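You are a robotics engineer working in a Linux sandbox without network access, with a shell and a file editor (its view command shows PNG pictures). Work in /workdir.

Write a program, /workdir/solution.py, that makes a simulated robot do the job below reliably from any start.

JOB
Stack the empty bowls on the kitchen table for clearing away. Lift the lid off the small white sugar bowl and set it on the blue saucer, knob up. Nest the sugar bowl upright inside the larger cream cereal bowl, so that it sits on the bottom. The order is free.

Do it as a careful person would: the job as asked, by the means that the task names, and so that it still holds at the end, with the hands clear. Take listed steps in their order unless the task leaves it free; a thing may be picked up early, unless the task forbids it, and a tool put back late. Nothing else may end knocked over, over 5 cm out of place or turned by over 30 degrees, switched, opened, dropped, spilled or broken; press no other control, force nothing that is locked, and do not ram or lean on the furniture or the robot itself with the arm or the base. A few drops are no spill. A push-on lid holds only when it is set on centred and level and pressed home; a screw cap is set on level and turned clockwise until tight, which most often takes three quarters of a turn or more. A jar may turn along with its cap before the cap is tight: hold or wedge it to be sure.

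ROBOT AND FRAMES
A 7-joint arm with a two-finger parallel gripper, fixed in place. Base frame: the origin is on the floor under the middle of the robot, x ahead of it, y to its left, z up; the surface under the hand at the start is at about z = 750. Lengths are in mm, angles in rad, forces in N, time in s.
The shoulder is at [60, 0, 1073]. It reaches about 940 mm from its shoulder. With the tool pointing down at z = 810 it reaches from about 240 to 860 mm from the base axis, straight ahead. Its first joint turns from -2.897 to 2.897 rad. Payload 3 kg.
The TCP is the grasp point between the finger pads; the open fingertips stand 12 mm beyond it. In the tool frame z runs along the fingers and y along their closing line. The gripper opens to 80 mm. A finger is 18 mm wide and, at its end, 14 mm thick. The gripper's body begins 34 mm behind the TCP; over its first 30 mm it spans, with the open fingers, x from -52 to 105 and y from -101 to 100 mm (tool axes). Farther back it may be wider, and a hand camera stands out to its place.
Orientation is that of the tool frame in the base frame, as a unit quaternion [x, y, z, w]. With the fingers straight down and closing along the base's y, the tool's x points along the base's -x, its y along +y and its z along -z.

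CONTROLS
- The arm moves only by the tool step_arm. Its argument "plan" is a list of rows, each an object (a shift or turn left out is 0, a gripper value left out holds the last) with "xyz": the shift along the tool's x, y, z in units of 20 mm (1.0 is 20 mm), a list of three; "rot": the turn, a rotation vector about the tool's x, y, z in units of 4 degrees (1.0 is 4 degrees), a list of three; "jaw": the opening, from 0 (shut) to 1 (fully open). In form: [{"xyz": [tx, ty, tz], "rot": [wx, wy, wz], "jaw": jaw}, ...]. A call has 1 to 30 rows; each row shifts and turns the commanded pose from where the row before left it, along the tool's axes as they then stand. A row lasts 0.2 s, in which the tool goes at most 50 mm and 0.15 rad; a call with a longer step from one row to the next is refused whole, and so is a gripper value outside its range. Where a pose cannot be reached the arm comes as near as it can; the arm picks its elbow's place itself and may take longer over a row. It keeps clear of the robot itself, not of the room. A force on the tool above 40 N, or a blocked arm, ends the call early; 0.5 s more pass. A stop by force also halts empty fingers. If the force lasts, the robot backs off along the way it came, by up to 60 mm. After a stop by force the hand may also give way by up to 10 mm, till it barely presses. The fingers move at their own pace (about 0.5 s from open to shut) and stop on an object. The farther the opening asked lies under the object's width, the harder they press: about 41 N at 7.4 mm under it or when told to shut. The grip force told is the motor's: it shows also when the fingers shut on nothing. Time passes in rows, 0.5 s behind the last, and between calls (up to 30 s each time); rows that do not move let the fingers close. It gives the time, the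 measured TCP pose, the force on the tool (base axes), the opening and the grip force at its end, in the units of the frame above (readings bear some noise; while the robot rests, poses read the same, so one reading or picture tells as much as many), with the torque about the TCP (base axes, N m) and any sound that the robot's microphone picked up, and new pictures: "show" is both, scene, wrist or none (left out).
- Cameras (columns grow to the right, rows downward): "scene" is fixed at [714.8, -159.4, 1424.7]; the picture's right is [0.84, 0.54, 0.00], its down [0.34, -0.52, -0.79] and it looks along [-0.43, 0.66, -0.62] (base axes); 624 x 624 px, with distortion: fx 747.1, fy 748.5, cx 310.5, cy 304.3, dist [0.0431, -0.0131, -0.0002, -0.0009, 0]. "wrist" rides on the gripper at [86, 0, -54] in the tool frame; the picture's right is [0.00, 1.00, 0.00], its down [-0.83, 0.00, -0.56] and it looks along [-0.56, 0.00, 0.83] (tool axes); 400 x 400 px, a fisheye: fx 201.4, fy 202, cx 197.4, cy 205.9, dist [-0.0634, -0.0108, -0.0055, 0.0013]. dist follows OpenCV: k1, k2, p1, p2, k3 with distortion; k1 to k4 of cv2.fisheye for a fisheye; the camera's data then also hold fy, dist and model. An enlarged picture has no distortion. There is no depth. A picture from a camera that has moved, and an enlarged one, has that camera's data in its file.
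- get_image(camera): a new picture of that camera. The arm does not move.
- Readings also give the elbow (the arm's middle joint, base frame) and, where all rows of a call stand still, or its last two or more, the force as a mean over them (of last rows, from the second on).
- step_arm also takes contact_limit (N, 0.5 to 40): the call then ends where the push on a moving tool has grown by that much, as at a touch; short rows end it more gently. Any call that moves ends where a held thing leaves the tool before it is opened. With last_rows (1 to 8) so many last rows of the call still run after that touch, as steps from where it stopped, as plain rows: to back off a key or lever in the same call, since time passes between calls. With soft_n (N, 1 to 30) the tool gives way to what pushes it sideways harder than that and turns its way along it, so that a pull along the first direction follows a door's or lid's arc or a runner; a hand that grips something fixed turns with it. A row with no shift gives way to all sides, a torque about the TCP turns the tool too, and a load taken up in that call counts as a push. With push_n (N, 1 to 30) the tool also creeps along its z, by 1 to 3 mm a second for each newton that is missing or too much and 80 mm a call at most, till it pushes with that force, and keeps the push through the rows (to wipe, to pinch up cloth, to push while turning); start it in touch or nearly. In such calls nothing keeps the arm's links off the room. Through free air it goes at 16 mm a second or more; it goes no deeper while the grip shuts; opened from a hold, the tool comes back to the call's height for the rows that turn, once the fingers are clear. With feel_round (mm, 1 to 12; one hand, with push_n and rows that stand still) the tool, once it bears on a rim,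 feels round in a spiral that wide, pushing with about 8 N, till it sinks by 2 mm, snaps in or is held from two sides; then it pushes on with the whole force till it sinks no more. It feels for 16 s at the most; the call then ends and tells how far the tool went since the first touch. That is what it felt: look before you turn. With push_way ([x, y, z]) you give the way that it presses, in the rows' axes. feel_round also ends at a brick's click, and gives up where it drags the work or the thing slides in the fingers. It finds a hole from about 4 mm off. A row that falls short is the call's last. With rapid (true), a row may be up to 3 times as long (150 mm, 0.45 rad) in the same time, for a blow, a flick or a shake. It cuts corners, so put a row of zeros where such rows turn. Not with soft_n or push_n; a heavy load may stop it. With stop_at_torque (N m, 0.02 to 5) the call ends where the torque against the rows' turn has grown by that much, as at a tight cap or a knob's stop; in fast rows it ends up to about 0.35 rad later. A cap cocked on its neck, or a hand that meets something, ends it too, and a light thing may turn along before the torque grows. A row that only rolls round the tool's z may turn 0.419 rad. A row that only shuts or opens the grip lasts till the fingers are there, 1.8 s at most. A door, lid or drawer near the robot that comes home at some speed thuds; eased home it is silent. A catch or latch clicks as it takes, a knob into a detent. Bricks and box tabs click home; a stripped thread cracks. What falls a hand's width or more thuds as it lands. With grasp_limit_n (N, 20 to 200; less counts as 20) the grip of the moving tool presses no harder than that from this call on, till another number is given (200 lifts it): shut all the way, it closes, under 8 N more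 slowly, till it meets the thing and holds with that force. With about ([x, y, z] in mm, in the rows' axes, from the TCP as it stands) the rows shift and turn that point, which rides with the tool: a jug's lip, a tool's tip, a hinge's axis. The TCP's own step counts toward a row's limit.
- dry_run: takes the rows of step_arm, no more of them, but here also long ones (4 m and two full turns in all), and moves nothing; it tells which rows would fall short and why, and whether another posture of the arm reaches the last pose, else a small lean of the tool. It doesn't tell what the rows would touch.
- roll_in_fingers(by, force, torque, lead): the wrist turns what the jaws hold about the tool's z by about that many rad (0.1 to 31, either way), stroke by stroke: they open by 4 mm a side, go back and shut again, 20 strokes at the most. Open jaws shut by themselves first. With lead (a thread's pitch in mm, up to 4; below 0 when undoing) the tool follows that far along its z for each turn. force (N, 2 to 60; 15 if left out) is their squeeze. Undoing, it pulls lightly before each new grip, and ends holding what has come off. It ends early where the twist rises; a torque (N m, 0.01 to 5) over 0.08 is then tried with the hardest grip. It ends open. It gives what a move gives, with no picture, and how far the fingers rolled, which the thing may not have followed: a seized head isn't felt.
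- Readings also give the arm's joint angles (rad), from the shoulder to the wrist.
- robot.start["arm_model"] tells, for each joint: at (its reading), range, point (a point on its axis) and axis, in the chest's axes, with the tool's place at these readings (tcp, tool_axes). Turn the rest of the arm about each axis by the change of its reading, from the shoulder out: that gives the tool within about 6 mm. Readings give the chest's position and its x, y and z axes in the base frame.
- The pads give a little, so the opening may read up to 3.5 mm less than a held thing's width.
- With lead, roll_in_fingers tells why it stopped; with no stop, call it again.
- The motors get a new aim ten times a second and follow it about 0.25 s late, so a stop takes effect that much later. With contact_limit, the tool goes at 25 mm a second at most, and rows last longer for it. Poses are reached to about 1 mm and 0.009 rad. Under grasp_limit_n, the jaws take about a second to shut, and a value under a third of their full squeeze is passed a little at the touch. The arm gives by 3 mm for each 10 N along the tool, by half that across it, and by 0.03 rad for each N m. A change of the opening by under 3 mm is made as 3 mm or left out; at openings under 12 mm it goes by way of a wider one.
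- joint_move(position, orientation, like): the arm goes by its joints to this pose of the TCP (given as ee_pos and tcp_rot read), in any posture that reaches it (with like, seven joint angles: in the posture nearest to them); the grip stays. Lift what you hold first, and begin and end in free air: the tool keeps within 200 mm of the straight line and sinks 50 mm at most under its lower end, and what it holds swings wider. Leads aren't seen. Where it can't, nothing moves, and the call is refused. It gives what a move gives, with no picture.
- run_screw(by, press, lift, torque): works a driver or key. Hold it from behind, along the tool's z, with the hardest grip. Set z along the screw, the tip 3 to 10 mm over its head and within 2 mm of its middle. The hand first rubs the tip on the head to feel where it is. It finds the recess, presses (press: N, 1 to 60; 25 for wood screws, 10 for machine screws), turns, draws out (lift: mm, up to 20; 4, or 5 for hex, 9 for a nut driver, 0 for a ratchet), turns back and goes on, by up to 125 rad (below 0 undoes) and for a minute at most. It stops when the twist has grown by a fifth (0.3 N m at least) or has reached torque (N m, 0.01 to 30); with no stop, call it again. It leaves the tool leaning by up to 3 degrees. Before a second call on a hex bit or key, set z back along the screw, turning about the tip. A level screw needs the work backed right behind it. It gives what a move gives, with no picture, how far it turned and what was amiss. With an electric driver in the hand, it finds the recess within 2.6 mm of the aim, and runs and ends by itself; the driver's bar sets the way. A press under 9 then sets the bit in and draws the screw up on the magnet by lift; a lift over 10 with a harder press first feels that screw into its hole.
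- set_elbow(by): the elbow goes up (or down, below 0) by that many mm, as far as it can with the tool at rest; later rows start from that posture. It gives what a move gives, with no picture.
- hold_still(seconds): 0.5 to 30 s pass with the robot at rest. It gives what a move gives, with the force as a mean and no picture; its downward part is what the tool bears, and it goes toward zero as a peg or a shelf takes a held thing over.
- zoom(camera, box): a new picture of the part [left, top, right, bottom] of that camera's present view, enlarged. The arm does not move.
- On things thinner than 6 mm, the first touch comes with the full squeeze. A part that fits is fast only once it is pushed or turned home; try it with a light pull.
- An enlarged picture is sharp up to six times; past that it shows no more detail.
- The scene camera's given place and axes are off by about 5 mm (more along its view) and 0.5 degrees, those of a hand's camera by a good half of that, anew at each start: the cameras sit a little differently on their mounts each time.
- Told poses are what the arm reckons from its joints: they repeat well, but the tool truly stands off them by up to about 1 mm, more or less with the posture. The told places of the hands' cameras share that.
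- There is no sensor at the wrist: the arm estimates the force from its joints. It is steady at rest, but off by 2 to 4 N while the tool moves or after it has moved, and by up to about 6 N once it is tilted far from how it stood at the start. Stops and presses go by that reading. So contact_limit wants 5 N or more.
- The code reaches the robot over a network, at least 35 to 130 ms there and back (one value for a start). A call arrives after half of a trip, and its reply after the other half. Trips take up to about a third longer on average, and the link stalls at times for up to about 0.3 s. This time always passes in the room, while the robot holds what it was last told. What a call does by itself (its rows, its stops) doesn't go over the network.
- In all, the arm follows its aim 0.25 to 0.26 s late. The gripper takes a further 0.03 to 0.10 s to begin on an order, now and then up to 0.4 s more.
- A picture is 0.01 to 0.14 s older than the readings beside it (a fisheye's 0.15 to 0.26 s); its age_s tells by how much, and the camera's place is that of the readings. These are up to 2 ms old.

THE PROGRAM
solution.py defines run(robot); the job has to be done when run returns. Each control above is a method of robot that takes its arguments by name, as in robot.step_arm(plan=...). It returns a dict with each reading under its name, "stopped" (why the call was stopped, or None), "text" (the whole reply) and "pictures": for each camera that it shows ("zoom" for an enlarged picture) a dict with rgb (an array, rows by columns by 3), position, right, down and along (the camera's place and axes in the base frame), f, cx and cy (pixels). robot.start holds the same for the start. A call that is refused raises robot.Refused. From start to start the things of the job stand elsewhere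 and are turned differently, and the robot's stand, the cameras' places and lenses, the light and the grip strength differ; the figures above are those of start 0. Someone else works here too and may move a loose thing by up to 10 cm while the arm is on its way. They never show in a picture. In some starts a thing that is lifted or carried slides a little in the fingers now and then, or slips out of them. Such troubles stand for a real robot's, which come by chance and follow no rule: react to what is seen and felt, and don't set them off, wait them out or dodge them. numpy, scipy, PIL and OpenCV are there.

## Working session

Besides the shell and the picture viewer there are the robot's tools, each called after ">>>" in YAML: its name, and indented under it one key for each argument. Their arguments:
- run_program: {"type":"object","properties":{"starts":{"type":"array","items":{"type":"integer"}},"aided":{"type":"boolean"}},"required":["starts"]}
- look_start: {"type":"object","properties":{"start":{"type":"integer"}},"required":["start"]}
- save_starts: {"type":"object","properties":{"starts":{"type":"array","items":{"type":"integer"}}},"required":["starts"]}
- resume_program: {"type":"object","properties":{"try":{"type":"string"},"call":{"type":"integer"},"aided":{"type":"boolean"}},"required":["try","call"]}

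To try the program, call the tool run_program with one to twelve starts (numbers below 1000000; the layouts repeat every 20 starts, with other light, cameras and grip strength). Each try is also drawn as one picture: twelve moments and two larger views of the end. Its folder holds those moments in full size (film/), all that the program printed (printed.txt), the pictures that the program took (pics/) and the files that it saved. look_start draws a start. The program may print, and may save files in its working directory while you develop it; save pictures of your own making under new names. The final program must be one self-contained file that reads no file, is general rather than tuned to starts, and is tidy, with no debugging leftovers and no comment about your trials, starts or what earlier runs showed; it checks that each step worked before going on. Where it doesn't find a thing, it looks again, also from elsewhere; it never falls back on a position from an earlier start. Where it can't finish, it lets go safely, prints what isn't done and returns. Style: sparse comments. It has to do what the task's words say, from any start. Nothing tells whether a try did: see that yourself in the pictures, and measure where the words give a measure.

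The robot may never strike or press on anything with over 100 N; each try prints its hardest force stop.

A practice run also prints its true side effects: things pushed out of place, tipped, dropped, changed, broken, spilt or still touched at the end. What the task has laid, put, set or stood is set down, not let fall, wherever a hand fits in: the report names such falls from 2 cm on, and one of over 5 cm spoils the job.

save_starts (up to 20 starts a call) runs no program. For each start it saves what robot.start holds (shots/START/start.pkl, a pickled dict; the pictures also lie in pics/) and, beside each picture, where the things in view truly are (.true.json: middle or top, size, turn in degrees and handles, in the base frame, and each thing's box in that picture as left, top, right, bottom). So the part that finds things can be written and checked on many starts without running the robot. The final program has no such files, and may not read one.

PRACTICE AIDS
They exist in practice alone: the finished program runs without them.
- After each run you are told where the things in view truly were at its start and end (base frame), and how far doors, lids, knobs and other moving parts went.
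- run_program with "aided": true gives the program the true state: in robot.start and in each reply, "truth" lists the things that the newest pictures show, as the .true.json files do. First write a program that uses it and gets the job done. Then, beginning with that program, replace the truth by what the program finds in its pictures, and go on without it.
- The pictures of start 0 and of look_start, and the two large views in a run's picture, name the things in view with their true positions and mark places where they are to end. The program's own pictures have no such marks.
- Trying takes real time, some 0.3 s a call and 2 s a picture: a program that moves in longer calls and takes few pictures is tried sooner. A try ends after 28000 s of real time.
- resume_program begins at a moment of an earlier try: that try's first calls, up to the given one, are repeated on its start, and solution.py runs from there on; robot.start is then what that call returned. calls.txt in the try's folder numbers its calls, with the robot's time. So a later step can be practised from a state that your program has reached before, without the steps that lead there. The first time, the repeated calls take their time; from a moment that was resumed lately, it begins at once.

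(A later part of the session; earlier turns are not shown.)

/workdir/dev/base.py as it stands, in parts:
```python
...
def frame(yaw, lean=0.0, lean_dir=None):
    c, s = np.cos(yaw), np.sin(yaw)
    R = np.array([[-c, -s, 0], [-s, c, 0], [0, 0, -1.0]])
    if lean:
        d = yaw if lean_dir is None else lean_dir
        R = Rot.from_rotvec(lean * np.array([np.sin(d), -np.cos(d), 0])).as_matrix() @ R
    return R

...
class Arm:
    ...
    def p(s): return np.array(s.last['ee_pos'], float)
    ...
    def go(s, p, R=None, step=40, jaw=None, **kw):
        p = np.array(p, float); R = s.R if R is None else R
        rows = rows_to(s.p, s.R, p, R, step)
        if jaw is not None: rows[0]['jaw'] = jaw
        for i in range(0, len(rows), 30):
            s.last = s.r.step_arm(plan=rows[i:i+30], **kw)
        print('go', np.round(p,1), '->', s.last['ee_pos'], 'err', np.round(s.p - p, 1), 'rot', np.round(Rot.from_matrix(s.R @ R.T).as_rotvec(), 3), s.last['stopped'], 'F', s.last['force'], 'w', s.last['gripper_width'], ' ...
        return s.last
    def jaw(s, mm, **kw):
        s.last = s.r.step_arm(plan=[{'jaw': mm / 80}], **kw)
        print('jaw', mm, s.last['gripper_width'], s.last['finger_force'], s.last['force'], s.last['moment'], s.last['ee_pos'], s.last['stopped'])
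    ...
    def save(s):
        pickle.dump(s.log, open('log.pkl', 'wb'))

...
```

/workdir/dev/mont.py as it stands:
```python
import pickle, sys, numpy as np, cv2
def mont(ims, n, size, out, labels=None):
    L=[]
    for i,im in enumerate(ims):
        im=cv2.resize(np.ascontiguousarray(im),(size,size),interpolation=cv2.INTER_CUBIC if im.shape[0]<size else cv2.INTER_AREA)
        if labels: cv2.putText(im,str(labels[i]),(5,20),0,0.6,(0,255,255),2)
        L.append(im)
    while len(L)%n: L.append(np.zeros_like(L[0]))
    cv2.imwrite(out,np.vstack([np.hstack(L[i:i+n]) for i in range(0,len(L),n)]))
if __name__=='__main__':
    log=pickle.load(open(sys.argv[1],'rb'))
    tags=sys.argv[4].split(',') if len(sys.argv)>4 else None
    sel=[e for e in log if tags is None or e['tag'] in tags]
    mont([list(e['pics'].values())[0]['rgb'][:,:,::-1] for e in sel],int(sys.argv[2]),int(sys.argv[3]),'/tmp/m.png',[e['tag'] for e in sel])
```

```bash
cd /workdir; d=$(ls -d runs/* | tail -1); sed -e "s/'name': 'sugar bowl', //; s/'size': [^]]*], //" $d/printed.txt | cut -c1-175; python3 dev/mont.py $d/log.pkl 6 330 up,z
```

```text
go [431. 686. 900.] -> [431.8, 686.1, 900.2] err [0.8 0.1 0.2] rot [-0.007  0.     0.003] None F [-1.2, -0.5, 1.4] w 79.9 t 3.4
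cmd [-0.9 -0.4 -1.2] [ 0.008 -0.005  0.003]
cmd [-1.2 -0.8 -1.3] [ 0.001 -0.002 -0.007]
cmd [-0.8 -0.1 -1. ] [ 0.007 -0.003 -0.007]
cmd [-0.7 -0.4 -1. ] [ 0.003 -0.001 -0.004]
cmd [-1.2 -0.1 -1.9] [ 0.007 -0.003 -0.007]
cmd [-0.3 -0.6  0.1] [ 0.001 -0.002 -0.007]
zero [430.4, 685.5, 899.7] [-0.509, 0.861, 0.001, 0.002] [-1.0, -1.5, 1.2]
zero [430.4, 685.5, 899.7] [-0.509, 0.861, 0.001, 0.002] [-0.9, -1.6, 0.9]
zero [430.4, 685.5, 899.7] [-0.509, 0.861, 0.001, 0.002] [-0.7, -1.6, 1.3]
go [431. 686. 900.] -> [431.5, 686.2, 899.7] err [ 0.5  0.2 -0.3] rot [ 0.005 -0.001  0.003] None F [-1.0, -1.0, 1.0] w 79.9 t 15.8
go [431. 686. 838.] -> [430.6, 685.8, 838.6] err [-0.4 -0.2  0.6] rot [-0.     0.004  0.003] None F [-1.1, -1.1, 0.9] w 48.1 t 17.4
jaw 0 18.5 38.3 [-1.5, -0.7, 0.5] [0.06, -0.08, 0.28] [430.6, 685.7, 838.4] None
go [431. 686. 880.] -> [429.9, 686.2, 879.4] err [-1.1  0.2 -0.6] rot [-0.007  0.     0.003] None F [-0.2, -0.2, 0.0] w 18.5 t 20.1
go [379. 434. 880.] -> [378.3, 433.3, 879.3] err [-0.7 -0.7 -0.7] rot [ 0.     0.    -0.004] None F [-0.2, -1.3, -0.1] w 18.5 t 22.2
go [379. 434. 797.] -> [379.7, 435.2, 796.7] err [ 0.7  1.2 -0.3] rot [ 0.003 -0.005  0.002] None F [-1.1, -1.2, 0.8] w 18.5 t 23.8
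go [379. 434. 780.] -> [379.2, 434.7, 787.0] err [0.2 0.7 7. ] rot [-0.001  0.002  0.004] stopped in row 6: the force on the tool changed by as much as was asked; the commande
jaw 40 39.4 0.1 [-0.9, 0.3, 2.4] [-0.1, 0.04, -0.05] [379.2, 434.7, 786.9] None
go [379. 434. 880.] -> [379.0, 433.1, 879.6] err [ 0.  -0.9 -0.4] rot [ 0.001  0.003 -0.004] None F [-0.1, -1.0, -0.2] w 39.4 t 28.1
----- 12 0 0 {'centre': [431.0, 686.0, 782.0], 'yaw': -15.0, 'tilt': 0, 'foot_top_z': [750.0, 815.0]}
go [398.  703.8 865. ] -> [398.1, 704.0, 865.9] err [0.1 0.2 0.9] rot [-0.003 -0.002  0.002] None F [-1.1, -0.5, 2.7] w 31.5 t 30.2
go [398.  703.8 815. ] -> [398.0, 704.1, 814.5] err [-0.   0.3 -0.5] rot [ 0.007 -0.     0.003] None F [0.0, -1.3, 1.8] w 31.5 t 32.1
jaw 0 5.6 41.1 [0.4, -1.5, 1.7] [0.04, 0.17, -0.09] [398.5, 703.9, 814.8] None
grip {'centre': [430.0, 688.0, 783.0], 'yaw': -14.0, 'tilt': 0, 'foot_top_z': [750.0, 815.0]}
go [398.  703.8 845. ] -> [397.8, 704.3, 844.8] err [-0.2  0.5 -0.2] rot [-0.003  0.001  0.003] None F [0.5, -0.4, -1.9] w 5.6 t 34.6
up {'centre': [430.0, 688.0, 813.0], 'yaw': -13.0, 'tilt': 0, 'foot_top_z': [780.0, 846.0]}
go [398.  703.8 820. ] -> [398.2, 704.4, 819.9] err [ 0.2  0.6 -0.1] rot [0.    0.    0.003] None F [-1.3, -0.4, 0.4] w 5.6 t 36.2
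go [398.  703.8 807. ] -> [397.9, 704.4, 814.9] err [-0.1  0.6  7.9] rot [0.    0.    0.003] stopped in row 5: the force on the tool changed by as much as was asked; the comma
down {'centre': [430.0, 688.0, 783.0], 'yaw': -13.0, 'tilt': 0, 'foot_top_z': [750.0, 816.0]}
jaw 30 30.4 0.0 [-1.4, -1.9, 0.8] [0.18, -0.25, -0.01] [398.0, 704.5, 815.1] None
open {'centre': [430.0, 688.0, 782.0], 'yaw': -13.0, 'tilt': 0, 'foot_top_z': [750.0, 815.0]}
go [398.  703.8 865. ] -> [398.1, 703.1, 864.6] err [ 0.1 -0.7 -0.4] rot [ 0.003 -0.001 -0.007] None F [-0.8, -0.5, 1.2] w 30.4 t 40.7
----- 20 0 0 {'centre': [430.0, 688.0, 782.0], 'yaw': -13.0, 'tilt': 0, 'foot_top_z': [750.0, 815.0]}
go [397.  705.8 857. ] -> [396.9, 705.8, 857.9] err [-0.1 -0.   0.9] rot [0.    0.    0.004] None F [-1.8, -0.3, 2.3] w 30.4 t 41.6
go [397.  705.8 807. ] -> [397.0, 705.8, 805.8] err [-0.  -0.  -1.2] rot [ 0.003 -0.001  0.004] None F [-1.5, -0.6, 1.5] w 30.4 t 43.5
jaw 0 6.3 40.8 [-1.5, -0.3, 0.2] [-0.02, -0.06, 0.11] [397.2, 705.9, 806.7] None
grip {'centre': [432.0, 689.0, 787.0], 'yaw': -11.0, 'tilt': 7, 'foot_top_z': [749.0, 826.0]}
go [397.  705.8 837. ] -> [396.8, 706.0, 836.2] err [-0.2  0.2 -0.8] rot [-0.004 -0.    -0.004] None F [-0.9, -0.6, -1.3] w 6.1 t 47.5
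up {'centre': [431.0, 688.0, 817.0], 'yaw': -12.0, 'tilt': 7, 'foot_top_z': [778.0, 856.0]}
go [397.  705.8 812. ] -> [396.8, 705.5, 811.9] err [-0.2 -0.3 -0.1] rot [ 0.    -0.004  0.002] None F [-0.3, -1.2, 0.1] w 6.1 t 49.0
go [397.  705.8 799. ] -> [397.3, 706.3, 804.8] err [0.3 0.5 5.8] rot [ 0.    -0.004  0.004] stopped in row 5: the force on the tool changed by as much as was asked; the comma
down {'centre': [432.0, 689.0, 786.0], 'yaw': -11.0, 'tilt': 7, 'foot_top_z': [747.0, 825.0]}
jaw 30 30.2 0.1 [-1.0, -0.3, 1.0] [0.13, -0.05, -0.11] [397.3, 706.4, 805.0] None
open {'centre': [435.0, 688.0, 782.0], 'yaw': -11.0, 'tilt': 0, 'foot_top_z': [750.0, 815.0]}
go [397.  705.8 857. ] -> [396.7, 705.4, 856.2] err [-0.3 -0.4 -0.8] rot [-0.003  0.001  0.002] None F [-1.3, -0.5, 1.3] w 30.2 t 53.6
----- 20 10 0 {'centre': [435.0, 688.0, 782.0], 'yaw': -11.0, 'tilt': 0, 'foot_top_z': [750.0, 815.0]}
go [402.  705.8 857. ] -> [402.4, 705.7, 857.5] err [ 0.4 -0.1  0.5] rot [ 0.007  0.001 -0.005] None F [-0.7, -0.1, 0.5] w 30.2 t 54.8
go [402.  705.8 807. ] -> [402.5, 706.1, 807.8] err [0.5 0.3 0.8] rot [-0.002 -0.003  0.005] None F [-0.4, -0.8, 2.0] w 30.2 t 56.7
jaw 0 6.8 40.7 [0.1, 0.6, 3.2] [-0.37, -0.32, 0.04] [402.8, 706.1, 808.2] None
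grip {'centre': [435.0, 690.0, 783.0], 'yaw': -9.0, 'tilt': 1, 'foot_top_z': [750.0, 816.0]}
go [402.  705.8 837. ] -> [402.0, 705.4, 836.1] err [-0.  -0.4 -0.9] rot [ 0.005  0.008 -0.002] None F [-1.7, -0.3, -0.1] w 6.7 t 59.0
up {'centre': [432.0, 690.0, 809.0], 'yaw': -9.0, 'tilt': 4, 'foot_top_z': [772.0, 845.0]}
go [402.  705.8 812. ] -> [401.6, 706.3, 812.0] err [-0.4  0.5  0. ] rot [-0.003  0.006  0.   ] None F [-1.1, -0.9, 0.0] w 6.7 t 60.5
go [402.  705.8 799. ] -> [401.8, 706.4, 811.2] err [-0.2  0.6 12.2] rot [-0.003  0.006 -0.002] stopped in row 2: the force on the tool changed by as much as was asked; the co
down {'centre': [432.0, 691.0, 784.0], 'yaw': -9.0, 'tilt': 4, 'foot_top_z': [748.0, 820.0]}
jaw 30 29.5 0.1 [0.0, -0.6, 2.1] [0.04, 0.13, 0.1] [401.7, 706.4, 811.3] None
open {'centre': [430.0, 692.0, 782.0], 'yaw': -8.0, 'tilt': 0, 'foot_top_z': [750.0, 815.0]}
go [402.  705.8 857. ] -> [401.6, 705.6, 856.9] err [-0.4 -0.2 -0.1] rot [-0.001  0.005 -0.005] None F [-1.3, -0.9, 1.3] w 29.5 t 64.4
----- 20 20 0 {'centre': [430.0, 692.0, 782.0], 'yaw': -8.0, 'tilt': 0, 'foot_top_z': [750.0, 815.0]}
go [397.  709.8 857. ] -> [397.2, 709.6, 857.3] err [ 0.2 -0.2  0.3] rot [-0.004 -0.002  0.002] None F [-0.8, 0.1, 2.9] w 32.6 t 65.5
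go [397.  709.8 807. ] -> [397.1, 710.1, 806.4] err [ 0.1  0.3 -0.6] rot [-0.004 -0.005  0.002] None F [-0.9, -0.1, 3.0] w 32.6 t 67.4
jaw 0 7.4 40.3 [-1.5, -1.1, 7.8] [-0.39, -0.71, -0.19] [398.8, 710.7, 810.5] None
grip {'centre': [429.0, 695.0, 785.0], 'yaw': -6.0, 'tilt': 5, 'foot_top_z': [748.0, 822.0]}
go [397.  709.8 837. ] -> [395.3, 709.0, 832.6] err [-1.7 -0.8 -4.4] rot [0.001 0.014 0.002] None F [-2.7, -0.6, 0.8] w 6.7 t 69.7
up {'centre': [422.0, 695.0, 803.0], 'yaw': -6.0, 'tilt': 12, 'foot_top_z': [759.0, 847.0]}
go [397.  709.8 812. ] -> [397.4, 710.4, 816.1] err [0.4 0.6 4.1] rot [ 0.001 -0.006  0.001] None F [-2.6, 0.4, 7.9] w 6.7 t 71.5
go [397.  709.8 799. ] -> [397.4, 710.5, 815.4] err [ 0.4  0.7 16.4] rot [-0.004 -0.006 -0.003] stopped in row 3: the force on the tool changed by as much as was asked; the co
down {'centre': [425.0, 696.0, 787.0], 'yaw': -6.0, 'tilt': 10, 'foot_top_z': [745.0, 829.0]}
jaw 30 29.5 0.1 [-1.5, -0.2, 1.5] [-0.24, -0.21, -0.01] [397.3, 710.0, 815.0] None
open {'centre': [417.0, 698.0, 782.0], 'yaw': -6.0, 'tilt': 0, 'foot_top_z': [750.0, 815.0]}
go [397.  709.8 857. ] -> [396.8, 709.6, 856.9] err [-0.2 -0.2 -0.1] rot [ 0.003 -0.001  0.006] None F [-1.0, -0.7, 2.5] w 29.5 t 75.9
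----- 26 14 0 {'centre': [417.0, 698.0, 782.0], 'yaw': -6.0, 'tilt': 0, 'foot_top_z': [750.0, 815.0]}
go [384.  715.8 851. ] -> [385.5, 715.2, 851.5] err [ 1.5 -0.6  0.5] rot [-0.001 -0.001 -0.001] None F [-2.1, 0.0, 1.8] w 32.6 t 77.5
go [384.  715.8 801. ] -> [382.9, 716.7, 801.4] err [-1.1  0.9  0.4] rot [-0.002  0.    -0.001] None F [-0.6, -1.4, 2.0] w 32.6 t 80.2
jaw 0 5.6 41.4 [-0.6, -3.1, 2.3] [-0.03, -0.25, -0.1] [383.0, 716.5, 801.5] None
grip {'centre': [415.0, 699.0, 783.0], 'yaw': -5.0, 'tilt': 1, 'foot_top_z': [750.0, 816.0]}
go [384.  715.8 831. ] -> [384.1, 716.3, 830.0] err [ 0.1  0.5 -1. ] rot [-0.002  0.    -0.001] None F [-0.6, -0.2, -1.3] w 5.6 t 82.5
up {'centre': [416.0, 699.0, 811.0], 'yaw': -5.0, 'tilt': 1, 'foot_top_z': [777.0, 845.0]}
go [384.  715.8 806. ] -> [384.7, 716.3, 806.1] err [0.7 0.5 0.1] rot [ 0.001 -0.     0.   ] None F [0.0, -1.2, -1.1] w 5.6 t 84.0
go [384.  715.8 793. ] -> [384.2, 715.8, 802.3] err [ 0.2 -0.   9.3] rot [-0.002  0.    -0.001] stopped in row 3: the force on the tool changed by as much as was asked; the co
down {'centre': [416.0, 699.0, 783.0], 'yaw': -5.0, 'tilt': 1, 'foot_top_z': [749.0, 817.0]}
jaw 30 29.5 0.1 [-0.3, -0.5, 1.5] [-0.24, 0.03, -0.11] [384.3, 715.9, 802.5] None
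open {'centre': [416.0, 699.0, 782.0], 'yaw': -5.0, 'tilt': 0, 'foot_top_z': [750.0, 815.0]}
go [384.  715.8 851. ] -> [384.0, 715.4, 851.0] err [-0.  -0.4  0. ] rot [ 0.009  0.005 -0.002] None F [-0.7, -0.9, 0.7] w 29.5 t 88.2
----- 20 10 22 {'centre': [416.0, 699.0, 782.0], 'yaw': -5.0, 'tilt': 0, 'foot_top_z': [750.0, 815.0]}
go [383.  716.8 857. ] -> [382.5, 717.1, 857.4] err [-0.5  0.3  0.4] rot [-0.002 -0.006  0.005] None F [-0.1, 0.0, 0.6] w 32.6 t 89.7
go [383.  716.8 807. ] -> [383.6, 716.6, 806.8] err [ 0.6 -0.2 -0.2] rot [ 0.003  0.001 -0.003] None F [0.2, -1.6, 1.3] w 32.6 t 91.6
jaw 0 7.0 41.1 [1.7, -0.4, 4.2] [-0.52, -0.07, 0.08] [383.1, 716.2, 807.5] None
grip {'centre': [415.0, 700.0, 783.0], 'yaw': -4.0, 'tilt': 1, 'foot_top_z': [749.0, 816.0]}
go [383.  716.8 837. ] -> [382.6, 716.8, 835.4] err [-0.4 -0.  -1.6] rot [ 0.002  0.005 -0.002] None F [0.2, -0.8, -1.9] w 6.8 t 93.9
up {'centre': [414.0, 701.0, 810.0], 'yaw': -4.0, 'tilt': 3, 'foot_top_z': [774.0, 845.0]}
go [383.  716.8 812. ] -> [383.2, 717.2, 811.9] err [ 0.2  0.4 -0.1] rot [-0.004  0.002  0.006] None F [-0.2, 0.8, -0.5] w 6.8 t 95.9
go [383.  716.8 799. ] -> [384.0, 717.0, 809.0] err [ 1.   0.2 10. ] rot [ 0.002 -0.003  0.001] stopped in row 4: the force on the tool changed by as much as was asked; the co
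down {'centre': [415.0, 701.0, 784.0], 'yaw': -4.0, 'tilt': 2, 'foot_top_z': [749.0, 819.0]}
jaw 30 29.9 0.0 [-0.7, -0.6, 1.8] [-0.38, -0.05, -0.02] [383.7, 717.2, 809.1] None
open {'centre': [414.0, 701.0, 782.0], 'yaw': -4.0, 'tilt': 0, 'foot_top_z': [750.0, 815.0]}
go [383.  716.8 857. ] -> [382.5, 716.9, 856.8] err [-0.5  0.1 -0.2] rot [-0.001 -0.001 -0.002] None F [-0.8, -0.7, 2.1] w 29.9 t 100.0
```

View /tmp/m.png

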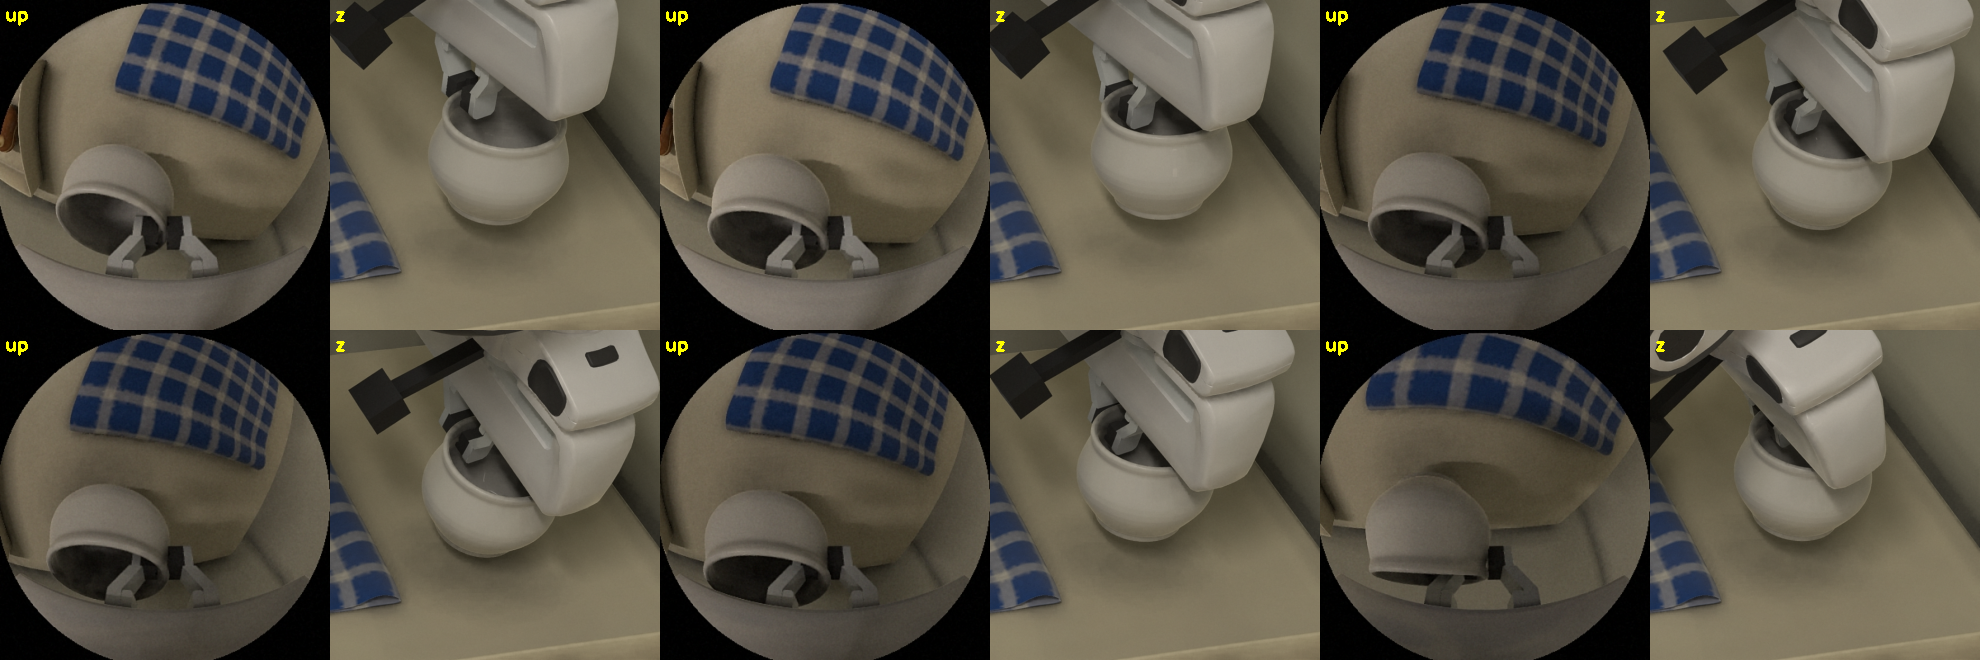

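```bash
cd /workdir; cat > dev/aided.py <<'EOF'

def lean_for(p, limit=706):
    D = np.hypot(p[0] - 60, p[1])
    for th in np.radians(np.arange(0, 45)):
        w = np.array([D - 207 * np.sin(th) - 88 * np.cos(th), p[2] - 1073 + 207 * np.cos(th) - 88 * np.sin(th)])
        if np.linalg.norm(w) <= limit: break
    return th

class World:
    def __init__(s, a):
        s.a = a; s.t = {}; s.upd(a.r.start, 'start')
    def upd(s, r, tag):
        for x in r['truth']:
            if 'centre' not in x or 'tilt' not in x: continue
            o = s.t.get(x['name'])
            if o and np.linalg.norm(np.subtract(o['centre'], x['centre'])) > 3 or o and abs(o['tilt'] - x['tilt']) > 2:
                print('   #', tag, x['name'], o['centre'], '->', x['centre'], 'tilt', x['tilt'], 'rel', np.round(x['centre'] - s.a.p), 'w', s.a.last['gripper_width'])
            s.t[x['name']] = x
    def look(s, tag, scene=False):
        s.upd(s.a.look(tag), tag)
        if scene: s.upd(s.a.look(tag + 's', 'scene'), tag)
        s.a.log[-1]['all'] = s.a.log[-1 - scene]['all'] = dict(s.t)
    def __getitem__(s, n): return np.array(s.t[n]['centre'])

def radial(p):
    yaw = np.arctan2(p[1], p[0] - 60)
    d = np.array([np.cos(yaw), np.sin(yaw), 0])
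    return yaw, d, np.array([-d[1], d[0], 0])

def run(robot):
    a = Arm(robot); W = World(a)
    try: job(a, W)
    finally: a.save()

def job(a, W):
    sb = W['sugar bowl']; yaw, d, t = radial(sb)
    D = min(np.hypot(sb[0] - 60, sb[1]) - 60, 740)
    a.go(np.array([60, 0, 950]) + D * d, frame(yaw)); W.look('survey', True)
    for i in range(3):
        sb = W['sugar bowl lid']; yaw, d, t = radial(sb)
        g = sb + [0, 0, 13]; lean = lean_for(g + [0, 0, 40]); R = frame(yaw, lean); print('lean', np.degrees(lean))
        a.go(g + [0, 0, 40], R); W.look('prelid')
        if np.linalg.norm(W['sugar bowl lid'] - sb) < 3: break
    a.go(g, R, jaw=0.6, step=15); W.look('atlid')
    a.jaw(0)
    a.go(g + [0, 0, 30], R, step=15); W.look('lidup')
    sa = W['saucer']
    a.go((a.p + [*sa[:2], a.p[2]]) / 2, R, step=25); W.look('lidmid')
    a.go([*sa[:2], a.p[2]], frame(radial(sa)[0], lean), step=25); W.look('lidover', True)
    if a.last['gripper_width'] < 3:
        a.go(a.p + [0, 0, 80], frame(radial(a.p)[0]), jaw=1); W.look('lost', True); print('LOST LID'); return
    sa = W['saucer']; off = W['sugar bowl lid'] - a.p
    q = np.array([*sa[:2], 774]) - off
    a.go(q + [0, 0, 25], step=20); W.look('lidlow')
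    a.go(q + [0, 0, 8], step=20)
    a.go(q - [0, 0, 8], step=3, contact_limit=5); W.look('liddown')
    a.jaw(45)
    a.go(a.p + [0, 0, 40], step=20)
    a.go([*sa[:2], 900], frame(radial(sa)[0]), jaw=1); W.look('liddone', True)
    sb = W['sugar bowl']; yaw, d, t = radial(sb)
    D = min(np.hypot(sb[0] - 60, sb[1]) - 20, 760)
    a.go(np.array([60, 0, 920]) + D * d, frame(yaw)); W.look('survey2')
    for i in range(3):
        sb = W['sugar bowl']; yaw, d, t = radial(sb)
        g = np.array([*sb[:2], 805]) + t * 38.5; lean = lean_for(g + [0, 0, 70]); print('lean', np.degrees(lean))
        G = Rot.from_rotvec(np.radians(9) * d).as_matrix() @ frame(yaw, lean)
        a.go(g + [0, 0, 50], G, jaw=0.42); W.look('prebowl')
        if np.linalg.norm(W['sugar bowl'] - sb) < 3: break
    a.go(g, G, step=12); W.look('atbowl')
    a.jaw(0)
    a.go(g + [0, 0, 35], G, step=12); W.look('bowlup')
    a.go(g + [0, 0, 85] - 120 * d, G, step=25); W.look('bowlmid', True)
    cb = W['cereal bowl']; turn = Rot.from_rotvec([0, 0, radial(cb)[0] - yaw]).as_matrix()
    off = turn @ (W['sugar bowl'] - a.p)
    if a.last['gripper_width'] > 3:
        a.go([*(cb - off)[:2], a.p[2]], turn @ G, step=25); W.look('bowlover', True)
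    if a.last['gripper_width'] < 3:
        a.go(a.p + [0, 0, 50], frame(radial(a.p)[0]), jaw=1); W.look('lost', True); print('LOST BOWL'); return
    cb = W['cereal bowl']; off = W['sugar bowl'] - a.p
    q = np.array([*cb[:2], 791]) - off
    a.go([*q[:2], a.p[2]], step=25)
    a.go(q + [0, 0, 30], step=20); W.look('bowllow')
    a.go(q + [0, 0, 10], step=20)
    a.go(q - [0, 0, 8], step=3, contact_limit=6); W.look('bowldown')
    a.jaw(28)
    a.go(a.p + [0, 0, 45], step=15)
    a.go([*cb[:2], 930], frame(radial(cb)[0]), jaw=1); W.look('done', True)
    print('END', W.t['sugar bowl'], W['cereal bowl'], W.t['sugar bowl lid'], W['saucer'])
EOF
cat dev/base.py dev/aided.py | sed -e "s/^        print('go', .*/        if s.last['stopped'] and 'as was asked' not in s.last['stopped'] or not kw and np.linalg.norm(s.p - p) > 3: print('go', np.round(p), np.round(s.p - p, 1), s.last['stopped'], s.last['force'])/" -e "s/^        print('jaw', .*/        print('jaw', mm, s.last['gripper_width'], s.last['finger_force'], s.last['stopped'])/" > solution.py
```

```text
(no output)
```

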